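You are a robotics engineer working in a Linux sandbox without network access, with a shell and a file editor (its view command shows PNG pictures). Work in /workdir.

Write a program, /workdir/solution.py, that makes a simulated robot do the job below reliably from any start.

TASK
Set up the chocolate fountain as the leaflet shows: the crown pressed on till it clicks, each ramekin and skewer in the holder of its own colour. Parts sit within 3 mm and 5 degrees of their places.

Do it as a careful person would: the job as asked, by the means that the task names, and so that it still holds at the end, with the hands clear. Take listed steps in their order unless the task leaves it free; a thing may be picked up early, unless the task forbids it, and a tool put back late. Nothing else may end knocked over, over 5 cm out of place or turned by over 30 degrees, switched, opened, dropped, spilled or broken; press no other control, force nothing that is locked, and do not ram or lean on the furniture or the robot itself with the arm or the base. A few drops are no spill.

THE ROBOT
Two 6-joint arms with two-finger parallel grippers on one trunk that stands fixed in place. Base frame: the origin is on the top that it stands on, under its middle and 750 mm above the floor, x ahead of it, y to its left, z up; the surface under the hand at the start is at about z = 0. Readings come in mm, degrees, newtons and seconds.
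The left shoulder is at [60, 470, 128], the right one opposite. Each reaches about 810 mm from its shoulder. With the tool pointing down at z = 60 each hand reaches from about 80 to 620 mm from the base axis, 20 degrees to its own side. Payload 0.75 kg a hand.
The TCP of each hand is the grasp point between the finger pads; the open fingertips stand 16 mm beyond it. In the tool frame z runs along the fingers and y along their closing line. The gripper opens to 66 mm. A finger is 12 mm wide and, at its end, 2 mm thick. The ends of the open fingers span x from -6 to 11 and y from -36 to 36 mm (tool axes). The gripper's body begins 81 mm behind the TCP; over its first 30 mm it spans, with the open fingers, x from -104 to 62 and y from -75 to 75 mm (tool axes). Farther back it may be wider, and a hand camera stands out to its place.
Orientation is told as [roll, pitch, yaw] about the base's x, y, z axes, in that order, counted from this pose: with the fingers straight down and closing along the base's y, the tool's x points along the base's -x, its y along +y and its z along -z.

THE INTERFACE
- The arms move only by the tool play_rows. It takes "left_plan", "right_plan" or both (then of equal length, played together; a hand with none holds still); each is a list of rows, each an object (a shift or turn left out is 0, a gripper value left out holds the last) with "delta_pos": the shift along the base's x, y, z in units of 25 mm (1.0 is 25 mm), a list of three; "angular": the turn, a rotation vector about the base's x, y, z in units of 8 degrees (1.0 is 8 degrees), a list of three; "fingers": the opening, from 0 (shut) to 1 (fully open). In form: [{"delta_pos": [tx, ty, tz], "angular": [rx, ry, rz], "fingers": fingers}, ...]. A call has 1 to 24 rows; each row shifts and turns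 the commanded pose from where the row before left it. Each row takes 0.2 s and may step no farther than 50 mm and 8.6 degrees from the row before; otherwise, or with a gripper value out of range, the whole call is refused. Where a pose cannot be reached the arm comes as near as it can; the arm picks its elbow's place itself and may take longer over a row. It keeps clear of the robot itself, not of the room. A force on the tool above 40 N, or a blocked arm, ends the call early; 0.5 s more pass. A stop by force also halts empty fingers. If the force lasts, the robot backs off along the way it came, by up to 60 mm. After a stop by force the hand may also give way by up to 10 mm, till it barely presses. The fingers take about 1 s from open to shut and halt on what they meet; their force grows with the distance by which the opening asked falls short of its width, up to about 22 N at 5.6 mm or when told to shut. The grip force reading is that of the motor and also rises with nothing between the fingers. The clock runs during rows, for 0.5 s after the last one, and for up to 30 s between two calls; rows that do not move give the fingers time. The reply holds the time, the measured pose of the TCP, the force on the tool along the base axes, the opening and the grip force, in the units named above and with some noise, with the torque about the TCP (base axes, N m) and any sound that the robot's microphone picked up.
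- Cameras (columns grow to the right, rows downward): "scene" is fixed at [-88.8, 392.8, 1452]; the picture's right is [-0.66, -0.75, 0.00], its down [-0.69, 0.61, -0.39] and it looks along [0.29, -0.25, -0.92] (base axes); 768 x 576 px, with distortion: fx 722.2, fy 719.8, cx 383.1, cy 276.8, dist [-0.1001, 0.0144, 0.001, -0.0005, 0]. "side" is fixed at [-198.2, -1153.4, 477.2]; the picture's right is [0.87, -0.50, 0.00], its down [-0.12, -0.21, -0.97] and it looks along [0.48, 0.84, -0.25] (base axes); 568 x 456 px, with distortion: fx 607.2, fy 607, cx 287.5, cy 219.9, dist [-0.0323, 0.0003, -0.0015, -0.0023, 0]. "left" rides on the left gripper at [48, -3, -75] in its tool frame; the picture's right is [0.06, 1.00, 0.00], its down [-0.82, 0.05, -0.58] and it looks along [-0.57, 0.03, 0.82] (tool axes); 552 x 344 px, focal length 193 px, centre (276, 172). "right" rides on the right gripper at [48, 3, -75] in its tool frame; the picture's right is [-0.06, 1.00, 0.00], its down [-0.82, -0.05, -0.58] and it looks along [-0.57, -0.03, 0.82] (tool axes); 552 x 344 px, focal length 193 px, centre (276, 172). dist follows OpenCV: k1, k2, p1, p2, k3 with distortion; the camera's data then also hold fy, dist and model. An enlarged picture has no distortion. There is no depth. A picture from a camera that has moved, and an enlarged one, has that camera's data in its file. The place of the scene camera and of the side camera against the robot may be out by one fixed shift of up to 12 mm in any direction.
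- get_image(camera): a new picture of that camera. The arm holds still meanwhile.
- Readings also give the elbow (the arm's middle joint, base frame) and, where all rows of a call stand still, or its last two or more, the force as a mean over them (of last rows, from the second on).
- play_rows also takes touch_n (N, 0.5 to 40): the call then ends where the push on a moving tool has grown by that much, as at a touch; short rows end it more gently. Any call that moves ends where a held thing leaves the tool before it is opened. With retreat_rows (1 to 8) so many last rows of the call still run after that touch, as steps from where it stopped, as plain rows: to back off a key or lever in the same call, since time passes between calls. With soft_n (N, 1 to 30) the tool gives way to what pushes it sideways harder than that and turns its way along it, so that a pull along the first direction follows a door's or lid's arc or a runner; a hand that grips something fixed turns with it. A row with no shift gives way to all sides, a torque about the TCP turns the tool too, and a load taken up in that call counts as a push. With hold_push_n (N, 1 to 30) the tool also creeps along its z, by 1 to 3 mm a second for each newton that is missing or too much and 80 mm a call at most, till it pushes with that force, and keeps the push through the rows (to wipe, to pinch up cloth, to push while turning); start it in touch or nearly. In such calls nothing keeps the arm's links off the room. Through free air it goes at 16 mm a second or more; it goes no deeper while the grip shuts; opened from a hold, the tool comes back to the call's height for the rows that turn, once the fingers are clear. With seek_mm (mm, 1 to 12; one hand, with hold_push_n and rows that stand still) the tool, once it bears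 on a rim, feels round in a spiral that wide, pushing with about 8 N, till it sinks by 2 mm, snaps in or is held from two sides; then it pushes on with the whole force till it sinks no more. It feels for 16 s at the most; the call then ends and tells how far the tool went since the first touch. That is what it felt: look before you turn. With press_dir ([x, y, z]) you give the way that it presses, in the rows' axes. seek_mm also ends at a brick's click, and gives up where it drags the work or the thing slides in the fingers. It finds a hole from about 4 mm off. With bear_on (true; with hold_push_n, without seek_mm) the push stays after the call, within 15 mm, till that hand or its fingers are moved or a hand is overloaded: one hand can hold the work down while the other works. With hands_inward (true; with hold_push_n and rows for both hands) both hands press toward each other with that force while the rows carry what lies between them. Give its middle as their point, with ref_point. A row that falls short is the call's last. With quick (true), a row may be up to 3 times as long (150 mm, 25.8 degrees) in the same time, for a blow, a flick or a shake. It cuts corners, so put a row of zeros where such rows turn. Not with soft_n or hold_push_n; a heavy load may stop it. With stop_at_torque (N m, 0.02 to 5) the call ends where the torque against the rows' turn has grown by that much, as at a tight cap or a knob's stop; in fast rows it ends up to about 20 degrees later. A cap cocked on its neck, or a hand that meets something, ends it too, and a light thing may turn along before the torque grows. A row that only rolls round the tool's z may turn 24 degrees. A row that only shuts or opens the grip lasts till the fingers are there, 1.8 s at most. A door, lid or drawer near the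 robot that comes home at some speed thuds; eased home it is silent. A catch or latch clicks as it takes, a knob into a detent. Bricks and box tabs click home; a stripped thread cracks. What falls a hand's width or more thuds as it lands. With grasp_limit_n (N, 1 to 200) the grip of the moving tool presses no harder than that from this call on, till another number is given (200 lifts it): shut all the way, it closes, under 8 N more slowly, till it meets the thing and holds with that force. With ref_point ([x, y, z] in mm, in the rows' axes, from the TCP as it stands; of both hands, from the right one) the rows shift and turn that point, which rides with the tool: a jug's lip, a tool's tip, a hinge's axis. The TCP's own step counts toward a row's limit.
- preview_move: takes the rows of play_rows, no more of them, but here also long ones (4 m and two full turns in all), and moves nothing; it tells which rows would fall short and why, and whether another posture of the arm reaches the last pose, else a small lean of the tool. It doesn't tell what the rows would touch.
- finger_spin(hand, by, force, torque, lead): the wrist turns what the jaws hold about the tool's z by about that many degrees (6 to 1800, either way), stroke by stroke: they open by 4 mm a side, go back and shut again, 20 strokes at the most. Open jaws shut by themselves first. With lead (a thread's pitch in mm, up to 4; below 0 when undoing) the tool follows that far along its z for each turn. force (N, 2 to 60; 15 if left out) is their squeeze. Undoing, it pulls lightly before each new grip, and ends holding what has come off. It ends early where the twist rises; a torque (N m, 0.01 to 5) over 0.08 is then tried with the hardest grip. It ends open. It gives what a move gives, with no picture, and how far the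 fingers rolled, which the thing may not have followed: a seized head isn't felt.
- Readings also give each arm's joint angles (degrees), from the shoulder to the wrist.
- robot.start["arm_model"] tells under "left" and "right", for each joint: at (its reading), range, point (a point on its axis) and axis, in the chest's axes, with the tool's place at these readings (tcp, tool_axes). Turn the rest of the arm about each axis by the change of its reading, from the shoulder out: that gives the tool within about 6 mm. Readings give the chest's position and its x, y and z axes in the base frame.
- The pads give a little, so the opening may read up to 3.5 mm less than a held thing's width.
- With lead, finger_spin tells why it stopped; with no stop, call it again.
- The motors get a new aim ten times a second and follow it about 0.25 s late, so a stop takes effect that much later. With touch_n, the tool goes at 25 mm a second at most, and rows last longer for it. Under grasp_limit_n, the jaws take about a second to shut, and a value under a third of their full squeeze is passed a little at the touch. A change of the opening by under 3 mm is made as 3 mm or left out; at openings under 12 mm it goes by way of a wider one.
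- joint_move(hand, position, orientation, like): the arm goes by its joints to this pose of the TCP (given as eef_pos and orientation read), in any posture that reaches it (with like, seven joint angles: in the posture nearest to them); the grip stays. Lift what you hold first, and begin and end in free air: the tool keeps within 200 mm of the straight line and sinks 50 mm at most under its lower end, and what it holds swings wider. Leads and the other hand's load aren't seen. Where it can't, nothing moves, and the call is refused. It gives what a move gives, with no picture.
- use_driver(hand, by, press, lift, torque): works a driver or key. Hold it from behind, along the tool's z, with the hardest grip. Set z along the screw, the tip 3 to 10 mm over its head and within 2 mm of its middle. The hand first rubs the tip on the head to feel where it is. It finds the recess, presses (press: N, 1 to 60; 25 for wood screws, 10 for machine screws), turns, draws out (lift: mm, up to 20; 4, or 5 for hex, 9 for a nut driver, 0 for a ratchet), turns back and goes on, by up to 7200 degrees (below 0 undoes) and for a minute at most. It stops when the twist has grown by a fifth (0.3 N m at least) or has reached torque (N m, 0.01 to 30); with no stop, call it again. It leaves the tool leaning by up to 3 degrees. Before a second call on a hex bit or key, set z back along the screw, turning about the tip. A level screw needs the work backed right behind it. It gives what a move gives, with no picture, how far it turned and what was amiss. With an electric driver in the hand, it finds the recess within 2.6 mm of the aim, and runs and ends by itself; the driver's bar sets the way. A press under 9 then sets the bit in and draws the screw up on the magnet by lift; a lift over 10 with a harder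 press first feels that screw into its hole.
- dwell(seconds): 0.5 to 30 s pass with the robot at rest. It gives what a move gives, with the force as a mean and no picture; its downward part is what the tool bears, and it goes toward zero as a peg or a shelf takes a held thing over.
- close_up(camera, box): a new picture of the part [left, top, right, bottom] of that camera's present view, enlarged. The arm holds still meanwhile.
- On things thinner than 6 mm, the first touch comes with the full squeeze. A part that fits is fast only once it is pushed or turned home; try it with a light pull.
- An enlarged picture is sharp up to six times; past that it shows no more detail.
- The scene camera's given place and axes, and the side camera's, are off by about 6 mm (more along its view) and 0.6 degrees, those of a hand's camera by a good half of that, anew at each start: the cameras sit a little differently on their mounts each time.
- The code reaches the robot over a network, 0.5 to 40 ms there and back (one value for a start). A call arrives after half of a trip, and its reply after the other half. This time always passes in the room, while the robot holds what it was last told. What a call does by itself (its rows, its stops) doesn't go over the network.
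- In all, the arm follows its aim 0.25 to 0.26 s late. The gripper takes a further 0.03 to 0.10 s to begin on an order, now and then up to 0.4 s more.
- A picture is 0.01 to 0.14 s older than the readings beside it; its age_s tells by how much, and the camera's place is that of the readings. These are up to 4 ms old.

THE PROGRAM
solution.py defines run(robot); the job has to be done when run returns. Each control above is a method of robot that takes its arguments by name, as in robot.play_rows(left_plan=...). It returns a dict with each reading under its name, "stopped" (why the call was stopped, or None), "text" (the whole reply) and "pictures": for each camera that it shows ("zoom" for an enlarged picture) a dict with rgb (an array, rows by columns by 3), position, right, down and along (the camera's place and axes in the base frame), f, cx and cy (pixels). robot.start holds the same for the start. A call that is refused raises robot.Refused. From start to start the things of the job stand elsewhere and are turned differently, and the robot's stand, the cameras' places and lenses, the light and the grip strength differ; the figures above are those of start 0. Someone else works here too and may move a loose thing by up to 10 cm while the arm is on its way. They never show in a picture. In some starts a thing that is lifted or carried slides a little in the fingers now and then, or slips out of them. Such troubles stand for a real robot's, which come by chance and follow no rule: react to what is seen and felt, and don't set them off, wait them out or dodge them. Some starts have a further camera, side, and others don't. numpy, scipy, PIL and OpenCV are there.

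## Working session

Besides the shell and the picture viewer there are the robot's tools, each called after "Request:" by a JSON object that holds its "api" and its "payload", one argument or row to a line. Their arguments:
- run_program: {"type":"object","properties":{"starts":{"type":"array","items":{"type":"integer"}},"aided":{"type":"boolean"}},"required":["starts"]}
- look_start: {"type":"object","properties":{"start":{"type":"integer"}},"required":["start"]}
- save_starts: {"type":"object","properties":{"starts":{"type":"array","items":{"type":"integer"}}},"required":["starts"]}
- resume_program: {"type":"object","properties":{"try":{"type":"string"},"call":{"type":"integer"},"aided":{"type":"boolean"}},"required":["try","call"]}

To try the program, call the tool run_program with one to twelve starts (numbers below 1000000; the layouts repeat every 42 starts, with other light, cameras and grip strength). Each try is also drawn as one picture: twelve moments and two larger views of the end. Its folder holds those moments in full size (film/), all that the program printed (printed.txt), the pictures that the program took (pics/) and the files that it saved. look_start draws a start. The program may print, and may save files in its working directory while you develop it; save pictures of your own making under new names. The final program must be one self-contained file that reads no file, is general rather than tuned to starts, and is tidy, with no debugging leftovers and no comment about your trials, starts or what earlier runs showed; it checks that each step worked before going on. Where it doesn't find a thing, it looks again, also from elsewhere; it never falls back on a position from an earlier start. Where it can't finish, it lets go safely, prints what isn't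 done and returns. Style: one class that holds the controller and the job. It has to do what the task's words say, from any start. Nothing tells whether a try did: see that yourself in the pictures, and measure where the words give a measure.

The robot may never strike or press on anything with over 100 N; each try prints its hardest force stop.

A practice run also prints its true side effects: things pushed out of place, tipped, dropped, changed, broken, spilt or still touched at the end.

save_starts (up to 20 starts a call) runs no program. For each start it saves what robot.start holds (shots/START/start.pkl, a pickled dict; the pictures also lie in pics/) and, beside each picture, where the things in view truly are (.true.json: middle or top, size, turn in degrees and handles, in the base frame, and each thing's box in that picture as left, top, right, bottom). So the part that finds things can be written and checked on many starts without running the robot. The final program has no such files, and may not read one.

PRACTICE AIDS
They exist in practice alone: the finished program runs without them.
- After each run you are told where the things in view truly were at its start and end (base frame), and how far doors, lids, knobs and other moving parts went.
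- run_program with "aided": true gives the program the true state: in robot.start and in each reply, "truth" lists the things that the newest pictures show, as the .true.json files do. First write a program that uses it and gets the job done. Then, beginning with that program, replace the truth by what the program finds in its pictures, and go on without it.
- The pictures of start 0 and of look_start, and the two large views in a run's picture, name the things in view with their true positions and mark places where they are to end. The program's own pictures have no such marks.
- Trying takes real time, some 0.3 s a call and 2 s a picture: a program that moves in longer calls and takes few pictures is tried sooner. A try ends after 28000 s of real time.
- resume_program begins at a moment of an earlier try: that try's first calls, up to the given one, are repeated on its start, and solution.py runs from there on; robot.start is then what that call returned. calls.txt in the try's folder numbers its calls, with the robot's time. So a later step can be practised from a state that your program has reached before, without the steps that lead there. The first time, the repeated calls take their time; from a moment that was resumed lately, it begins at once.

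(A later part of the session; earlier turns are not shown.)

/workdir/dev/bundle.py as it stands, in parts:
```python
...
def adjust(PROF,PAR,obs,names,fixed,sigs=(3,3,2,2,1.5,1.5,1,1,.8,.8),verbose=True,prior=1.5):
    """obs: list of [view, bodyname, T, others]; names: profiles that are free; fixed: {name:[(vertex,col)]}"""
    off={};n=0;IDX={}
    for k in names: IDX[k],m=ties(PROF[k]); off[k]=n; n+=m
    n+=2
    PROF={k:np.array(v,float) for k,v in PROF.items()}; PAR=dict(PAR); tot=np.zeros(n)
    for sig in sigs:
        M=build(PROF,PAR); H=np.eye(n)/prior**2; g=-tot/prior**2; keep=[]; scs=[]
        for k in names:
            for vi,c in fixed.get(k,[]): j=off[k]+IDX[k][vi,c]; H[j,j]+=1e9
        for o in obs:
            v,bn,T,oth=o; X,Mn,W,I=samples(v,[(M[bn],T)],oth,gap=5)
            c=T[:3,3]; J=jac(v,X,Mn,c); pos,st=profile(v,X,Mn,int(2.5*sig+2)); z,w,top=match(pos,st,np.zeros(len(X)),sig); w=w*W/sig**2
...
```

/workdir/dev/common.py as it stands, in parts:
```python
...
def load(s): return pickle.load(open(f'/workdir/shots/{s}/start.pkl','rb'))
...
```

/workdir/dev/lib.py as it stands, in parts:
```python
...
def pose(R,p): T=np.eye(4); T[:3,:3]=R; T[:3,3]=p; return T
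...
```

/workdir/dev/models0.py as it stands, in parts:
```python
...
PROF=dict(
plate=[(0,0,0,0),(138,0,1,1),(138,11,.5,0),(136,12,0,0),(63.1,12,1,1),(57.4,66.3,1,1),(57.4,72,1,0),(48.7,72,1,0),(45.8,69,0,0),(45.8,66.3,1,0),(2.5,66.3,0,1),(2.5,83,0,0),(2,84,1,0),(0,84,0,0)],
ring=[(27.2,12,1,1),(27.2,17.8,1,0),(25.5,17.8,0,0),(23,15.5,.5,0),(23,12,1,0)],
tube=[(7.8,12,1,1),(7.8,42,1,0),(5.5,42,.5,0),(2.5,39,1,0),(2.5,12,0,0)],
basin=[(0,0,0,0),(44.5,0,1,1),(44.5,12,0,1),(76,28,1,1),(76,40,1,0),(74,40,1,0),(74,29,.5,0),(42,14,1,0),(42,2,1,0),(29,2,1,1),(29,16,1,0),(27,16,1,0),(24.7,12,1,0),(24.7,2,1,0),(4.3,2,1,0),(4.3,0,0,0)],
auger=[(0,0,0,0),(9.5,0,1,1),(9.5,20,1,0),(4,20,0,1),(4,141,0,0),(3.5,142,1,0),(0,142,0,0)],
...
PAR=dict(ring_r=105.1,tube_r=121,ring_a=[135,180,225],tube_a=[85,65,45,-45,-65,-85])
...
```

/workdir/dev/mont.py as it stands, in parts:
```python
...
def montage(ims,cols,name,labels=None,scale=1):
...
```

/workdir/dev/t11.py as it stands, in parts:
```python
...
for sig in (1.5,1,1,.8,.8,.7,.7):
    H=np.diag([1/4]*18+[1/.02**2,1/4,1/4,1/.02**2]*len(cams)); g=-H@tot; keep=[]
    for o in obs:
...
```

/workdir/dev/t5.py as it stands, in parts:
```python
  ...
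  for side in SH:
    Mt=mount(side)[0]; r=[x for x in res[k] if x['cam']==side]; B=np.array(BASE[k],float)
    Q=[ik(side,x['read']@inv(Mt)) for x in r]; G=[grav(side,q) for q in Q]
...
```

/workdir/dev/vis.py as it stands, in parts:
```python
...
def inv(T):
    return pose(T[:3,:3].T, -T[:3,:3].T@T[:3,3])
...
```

```bash
cd /workdir/dev; sed -i 's/^PAR=.*/PAR=dict(ring_r=105.6,tube_r=120.75,ring_a=[136,180,224],tube_a=[86,65,44,-44,-65,-86])/' models0.py; cat >> t11.py <<'E'
res={}
BT={8:(347,71),11:(347,-29),20:(347,71)}
for st in BT:
    L=pickle.load(open(f'../runs/007_start{st}/log.pkl','rb')); b=[t for t in L[0]['truth'] if t['name']=='fountain base'][0]; print(b['centre'],b['yaw'])
    B=pose(np.eye(3),b['centre'][:2]+[12])
    res[st]=[dict(cam=l['cam'],read=v.T,true=B@inv(T)@v.T,r=l['r'],cmd=l['cmd'],sc=1,B=B) for v,T,k,l in obs if k[0]==st]
pickle.dump([res[k] for k in BT],open('calib.pkl','wb'))
E
python t11.py | tail -3; sed -i 's/B=np.array(BASE\[k\],float)/B=r[0]["B"][:3,3]+[0,0,28]/; s/k==0 and side==.right.:/False:/' t5.py; python t5.py
```

```text
[347.0, 71.0, 54.0] -90.0
[347.0, -29.0, 54.0] -90.0
[347.0, 71.0, 54.0] -90.0
0 left 0 rms [0.44 0.39 0.42 0.13 0.11 0.22] off [ 0.17  0.14 -0.07  0.36  0.96 -3.24] mnt [-1.04  0.64  3.01 -0.31  0.25  0.09] c [-0.    0.02 -0.04  0.1   0.1   0.23]
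0 left 1 rms [0.25 0.34 0.4  0.15 0.11 0.1 ] [1.02 2.58 1.05]
0 left 2 rms [0.2  0.17 0.32 0.11 0.09 0.07] [ 0.2  4.4  1.   0.9 -0.   0.4  0.2 -0.   1.1  0.5 -0.   0.6  1.1 -0.   0.6 -1.  -0.   1. ]
0 right 0 rms [0.62 0.4  0.52 0.11 0.1  0.08] off [ 0.   -1.23  0.48  0.85 -0.84 -3.94] mnt [-0.27 -1.66  3.74  0.08  0.11 -0.01] c [ 0.    0.06  0.04  0.37  0.13 -0.01]
0 right 1 rms [0.36 0.44 0.46 0.09 0.09 0.07] [-2.66 -2.31  1.34]
0 right 2 rms [0.16 0.14 0.24 0.07 0.09 0.06] [-3.3 -3.8 -0.7 -1.9  0.3 -0.3  0.1  0.3  2.2 -0.2  0.3  1.5 -1.8 -0.   1.5 -1.  -0.   1.8]
1 left 0 rms [0.26 1.13 0.27 0.09 0.1  0.1 ] off [ 0.29 -0.85  1.82 -1.73 -0.91 -2.34] mnt [-1.59 -3.89 -3.43 -0.47 -0.26 -0.24] c [ 0.    0.03 -0.44  0.1   0.69 -0.08]
1 left 1 rms [0.3  0.41 0.21 0.08 0.08 0.06] [-4.96  4.87 -2.05]
1 left 2 rms [0.25 0.23 0.2  0.05 0.06 0.06] [-5.6  5.9 -0.9  0.2  0.3 -0.4  0.5  0.3  2.1  0.1  0.3  0.5  0.   0.3  0.5  1.   0.3  0.1]
1 right 0 rms [0.4  0.49 0.3  0.1  0.07 0.31] off [ 0.9  -0.27 -0.12 -1.78 -0.33 -2.66] mnt [ 2.61  6.32 -3.5  -0.27  0.4   0.09] c [-0.    0.04  0.02  0.11  0.18 -0.39]
1 right 1 rms [0.25 0.39 0.38 0.08 0.07 0.05] [-3.94 -0.17 -0.68]
1 right 2 rms [0.15 0.15 0.16 0.06 0.06 0.03] [-4.5 -1.1 -0.4 -0.7  0.3 -0.2  0.3  0.3  2.3  0.2  0.3  1.7 -0.5 -0.1  1.7 -0.1 -0.1 -0.9]
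2 left 0 rms [0.42 0.6  0.59 0.06 0.12 0.1 ] off [ 0.39 -1.01  0.6  -1.78 -0.64  2.64] mnt [ 4.34 -0.57 -1.84 -0.33  0.16  0.15] c [-0.    0.04 -0.01  0.2   0.26 -0.11]
2 left 1 rms [0.23 0.26 0.34 0.07 0.09 0.09] [-2.24  2.89  0.74]
2 left 2 rms [0.17 0.16 0.35 0.06 0.09 0.08] [-3.1  2.6  0.4 -0.7  0.3  0.2  0.3  0.3  1.3  0.4  0.3  0.7 -0.8  0.2  0.7  1.1  0.2  0.3]
2 right 0 rms [0.35 0.72 0.39 0.12 0.1  0.36] off [-0.22 -0.69  0.    0.19  0.83 -1.25] mnt [ 4.27  1.85 -6.3   0.19 -0.   -0.1 ] c [ 0.    0.05  0.02 -0.06  0.14  0.75]
2 right 1 rms [0.43 0.65 0.4  0.07 0.11 0.1 ] [ 2.22 -3.4   0.22]
2 right 2 rms [0.18 0.26 0.2  0.06 0.09 0.12] [ 0.8 -3.4  0.8 -2.9 -0.3  0.4  0.1 -0.3  2.2 -0.5 -0.3  1.5  0.  -0.5  1.5  0.6 -0.5 -0.7]
```

```bash
cd /workdir/dev; python - <<'E'
s=open('bundle.py').read()
s=s.replace("        for k in names:\n            for vi,c in fixed","        H[-1,-1]+=1e9\n        for k in names:\n            for vi,c in fixed")
open('bundle.py','w').write(s)
E
sed -i 's/^PAR=.*/PAR=dict(ring_r=105,tube_r=120,ring_a=[136,180,224],tube_a=[86,65,44,-44,-65,-86])/; s/(138,0,1,1),(138,11,.5,0)/(137.3,0,1,1),(137.3,11,.5,0)/' models0.py
python - <<'E'
s=open('/workdir/dev/t11.py').read()
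s=s.replace("H=np.diag([1/4]*18+","H=np.diag([1e9]*18+").replace("res={}","PROF,PAR=adjust(PROF,PAR,O:=[[o[0],'base',o[1],()] for o in obs],['plate','ring','tube'],{'plate':[(4,1)]},sigs=(1,1,.8,.8,.7))\nfor o,p in zip(obs,O): o[1]=p[2]\nres={}")
open('/workdir/dev/t11.py','w').write(s)
E
python t11.py | tail -14; python t5.py | grep -v " 1 rms"
```

```text
(20, 'right') [0.91 0.06 0.85 0.21] [0.08 0.07 0.11 0.05]
scores [0.68 0.68 0.68 0.68 0.69 0.69 0.68 0.68 0.69 0.67 0.71 0.69 0.73 0.53 0.72 0.71 0.72 0.71 0.71 0.72 0.71 0.72 0.66 0.7  0.51 0.7  0.65 0.69 0.62 0.75 0.65
 0.64 0.65 0.65 0.65 0.66 0.65 0.69 0.78 0.77 0.76 0.63 0.74 0.75 0.74 0.75 0.74 0.74 0.74 0.74 0.66 0.75 0.79 0.78 0.75 0.77 0.72 0.79 0.78 0.79 0.79 0.78
 0.79 0.79 0.78 0.76 0.77 0.75 0.77 0.75 0.78 0.78 0.78 0.78 0.78 0.77 0.78 0.8  0.81 0.73 0.78 0.77 0.72 0.73 0.7  0.75 0.63 0.63 0.62 0.63 0.63 0.63 0.63
 0.76 0.71 0.71 0.83 0.76 0.81 0.82 0.82 0.81 0.82 0.81 0.81 0.73 0.81 0.81 0.82 0.79 0.78 0.8  0.76 0.62 0.69 0.68 0.69 0.67 0.69 0.68 0.69 0.75 0.74 0.8
 0.79 0.67 0.65 0.64 0.65 0.64 0.64 0.64 0.64 0.78 0.75 0.69 0.69 0.8  0.71 0.78 0.5  0.74 0.75 0.75 0.74 0.75 0.74 0.75 0.74 0.61 0.81 0.78 0.81 0.76 0.76
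 0.77 0.77 0.76 0.76 0.76 0.76 0.77 0.81 0.7  0.71 0.7  0.7  0.72]
plate (0.0,0.4) (137.1,0.4) (137.1,11.1) (136.0?,12.0) (62.8,12.0) (57.0,66.4) (57.0,72.0) (48.3,72.0) (45.5,69.0?) (45.5,66.0) (2.8,66.0) (2.8,83.0?) (1.6,82.5) (0.0,82.5)
ring (27.1,12.5) (27.1,18.1) (25.5?,18.1) (22.5,15.9) (22.5,15.8)
tube (7.9,12.6) (7.9,42.2) (5.4,42.2) (2.2,39.1) (2.2,12.0?)
105.00187709577398 120.0000000041354
[347.0, 71.0, 54.0] -90.0
[347.0, -29.0, 54.0] -90.0
[347.0, 71.0, 54.0] -90.0
0 left 0 rms [0.21 0.17 0.3  0.12 0.11 0.34] off [ 0.22  0.38 -0.13  0.45  1.05 -3.36] mnt [-1.53  0.95  2.13 -0.23  0.17  0.05] c [-0.   -0.   -0.05  0.15 -0.09  0.43]
0 left 2 rms [0.2  0.17 0.25 0.11 0.1  0.07] [ 2.4  2.8  0.6  0.1 -0.1  0.3  0.1 -0.1  0.2  0.  -0.1  0.4  0.7  0.1  0.4 -0.9  0.1  0.5]
0 right 0 rms [0.35 0.27 0.57 0.09 0.08 0.09] off [-0.01 -1.06  0.28  0.92 -0.69 -4.01] mnt [ 0.39 -2.24  4.93  0.    0.17  0.01] c [0.   0.06 0.02 0.53 0.54 0.06]
0 right 2 rms [0.2  0.16 0.4  0.07 0.08 0.06] [-1.1 -1.  -0.9 -4.1  0.6 -0.4 -0.   0.6  0.5 -0.3  0.6  1.3 -1.8 -0.2  1.3 -1.3 -0.2  1.5]
1 left 0 rms [0.2  0.59 0.32 0.09 0.07 0.08] off [ 0.29 -0.71  1.72 -1.7  -0.89 -2.37] mnt [-1.78 -3.85 -1.85 -0.31 -0.33 -0.28] c [-0.    0.02 -0.42  0.25  0.58  0.03]
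1 left 2 rms [0.21 0.19 0.29 0.04 0.05 0.05] [-2.8  3.  -0.8  0.   0.1 -0.3  0.3  0.1  0.6 -0.1  0.1 -0.4 -0.1  0.1 -0.4  0.4  0.1  0.2]
1 right 0 rms [0.18 0.24 0.32 0.06 0.06 0.32] off [ 0.84  0.01 -0.38 -1.71 -0.21 -2.75] mnt [ 2.91  5.74 -3.12 -0.32  0.39  0.08] c [-0.    0.03  0.01  0.3   0.31 -0.29]
1 right 2 rms [0.15 0.16 0.17 0.05 0.05 0.05] [-2.7  1.4 -0.6 -2.1  0.3 -0.2  0.2  0.3  0.9 -0.1  0.3  1.  -0.6 -0.2  1.  -0.5 -0.2 -1.2]
2 left 0 rms [0.33 0.32 0.64 0.08 0.12 0.1 ] off [ 0.36 -0.91  0.02 -1.72 -0.52  2.63] mnt [ 4.81 -1.39 -2.07 -0.61  0.09  0.09] c [-0.    0.04  0.08  0.54  0.38  0.13]
2 left 2 rms [0.19 0.17 0.45 0.06 0.09 0.08] [-1.6  0.4 -0.7 -2.6  0.  -0.3  0.2  0.   0.5 -0.6  0.   0.8 -1.9  0.6  0.8  0.8  0.6  0.1]
2 right 0 rms [0.3  0.39 0.52 0.1  0.2  0.29] off [-0.22 -0.13 -0.05  0.19  1.   -1.31] mnt [ 3.89  1.28 -6.05 -0.01  0.09 -0.04] c [-0.    0.01 -0.07  0.26  0.27  0.56]
2 right 2 rms [0.16 0.28 0.3  0.08 0.18 0.12] [ 2.6 -0.2  0.3 -5.4 -0.1  0.1  0.  -0.1  1.  -1.4 -0.1  1.3  0.5 -0.7  1.3 -0.2 -0.7 -0.9]
```

```bash
cd /workdir/dev; cat > t12.py <<'E'
from bundle import *
ims=[];lab=[]
for st in (8,12):
    L=pickle.load(open(f'../runs/008_start{st}/log.pkl','rb'))
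    for i,l in enumerate(L):
        if l['tag'] in('auger',) or (l['tag']=='hub' and l['cam']!='scene' and st==12) or (l['tag']=='skewer' and l['cam']=='scene'):
            im=l['pic']['rgb']; h,w=im.shape[:2]; s=380/h; im=cv2.resize(im,None,fx=s,fy=s,interpolation=cv2.INTER_AREA); w=im.shape[1]
            ims.append(im[:,w//2-150:w//2+150]); lab.append(f"{st} {i} {l['cam']}")
montage(ims,5,'a.png',lab)
E
python t12.py
```

```text
(no output)
```

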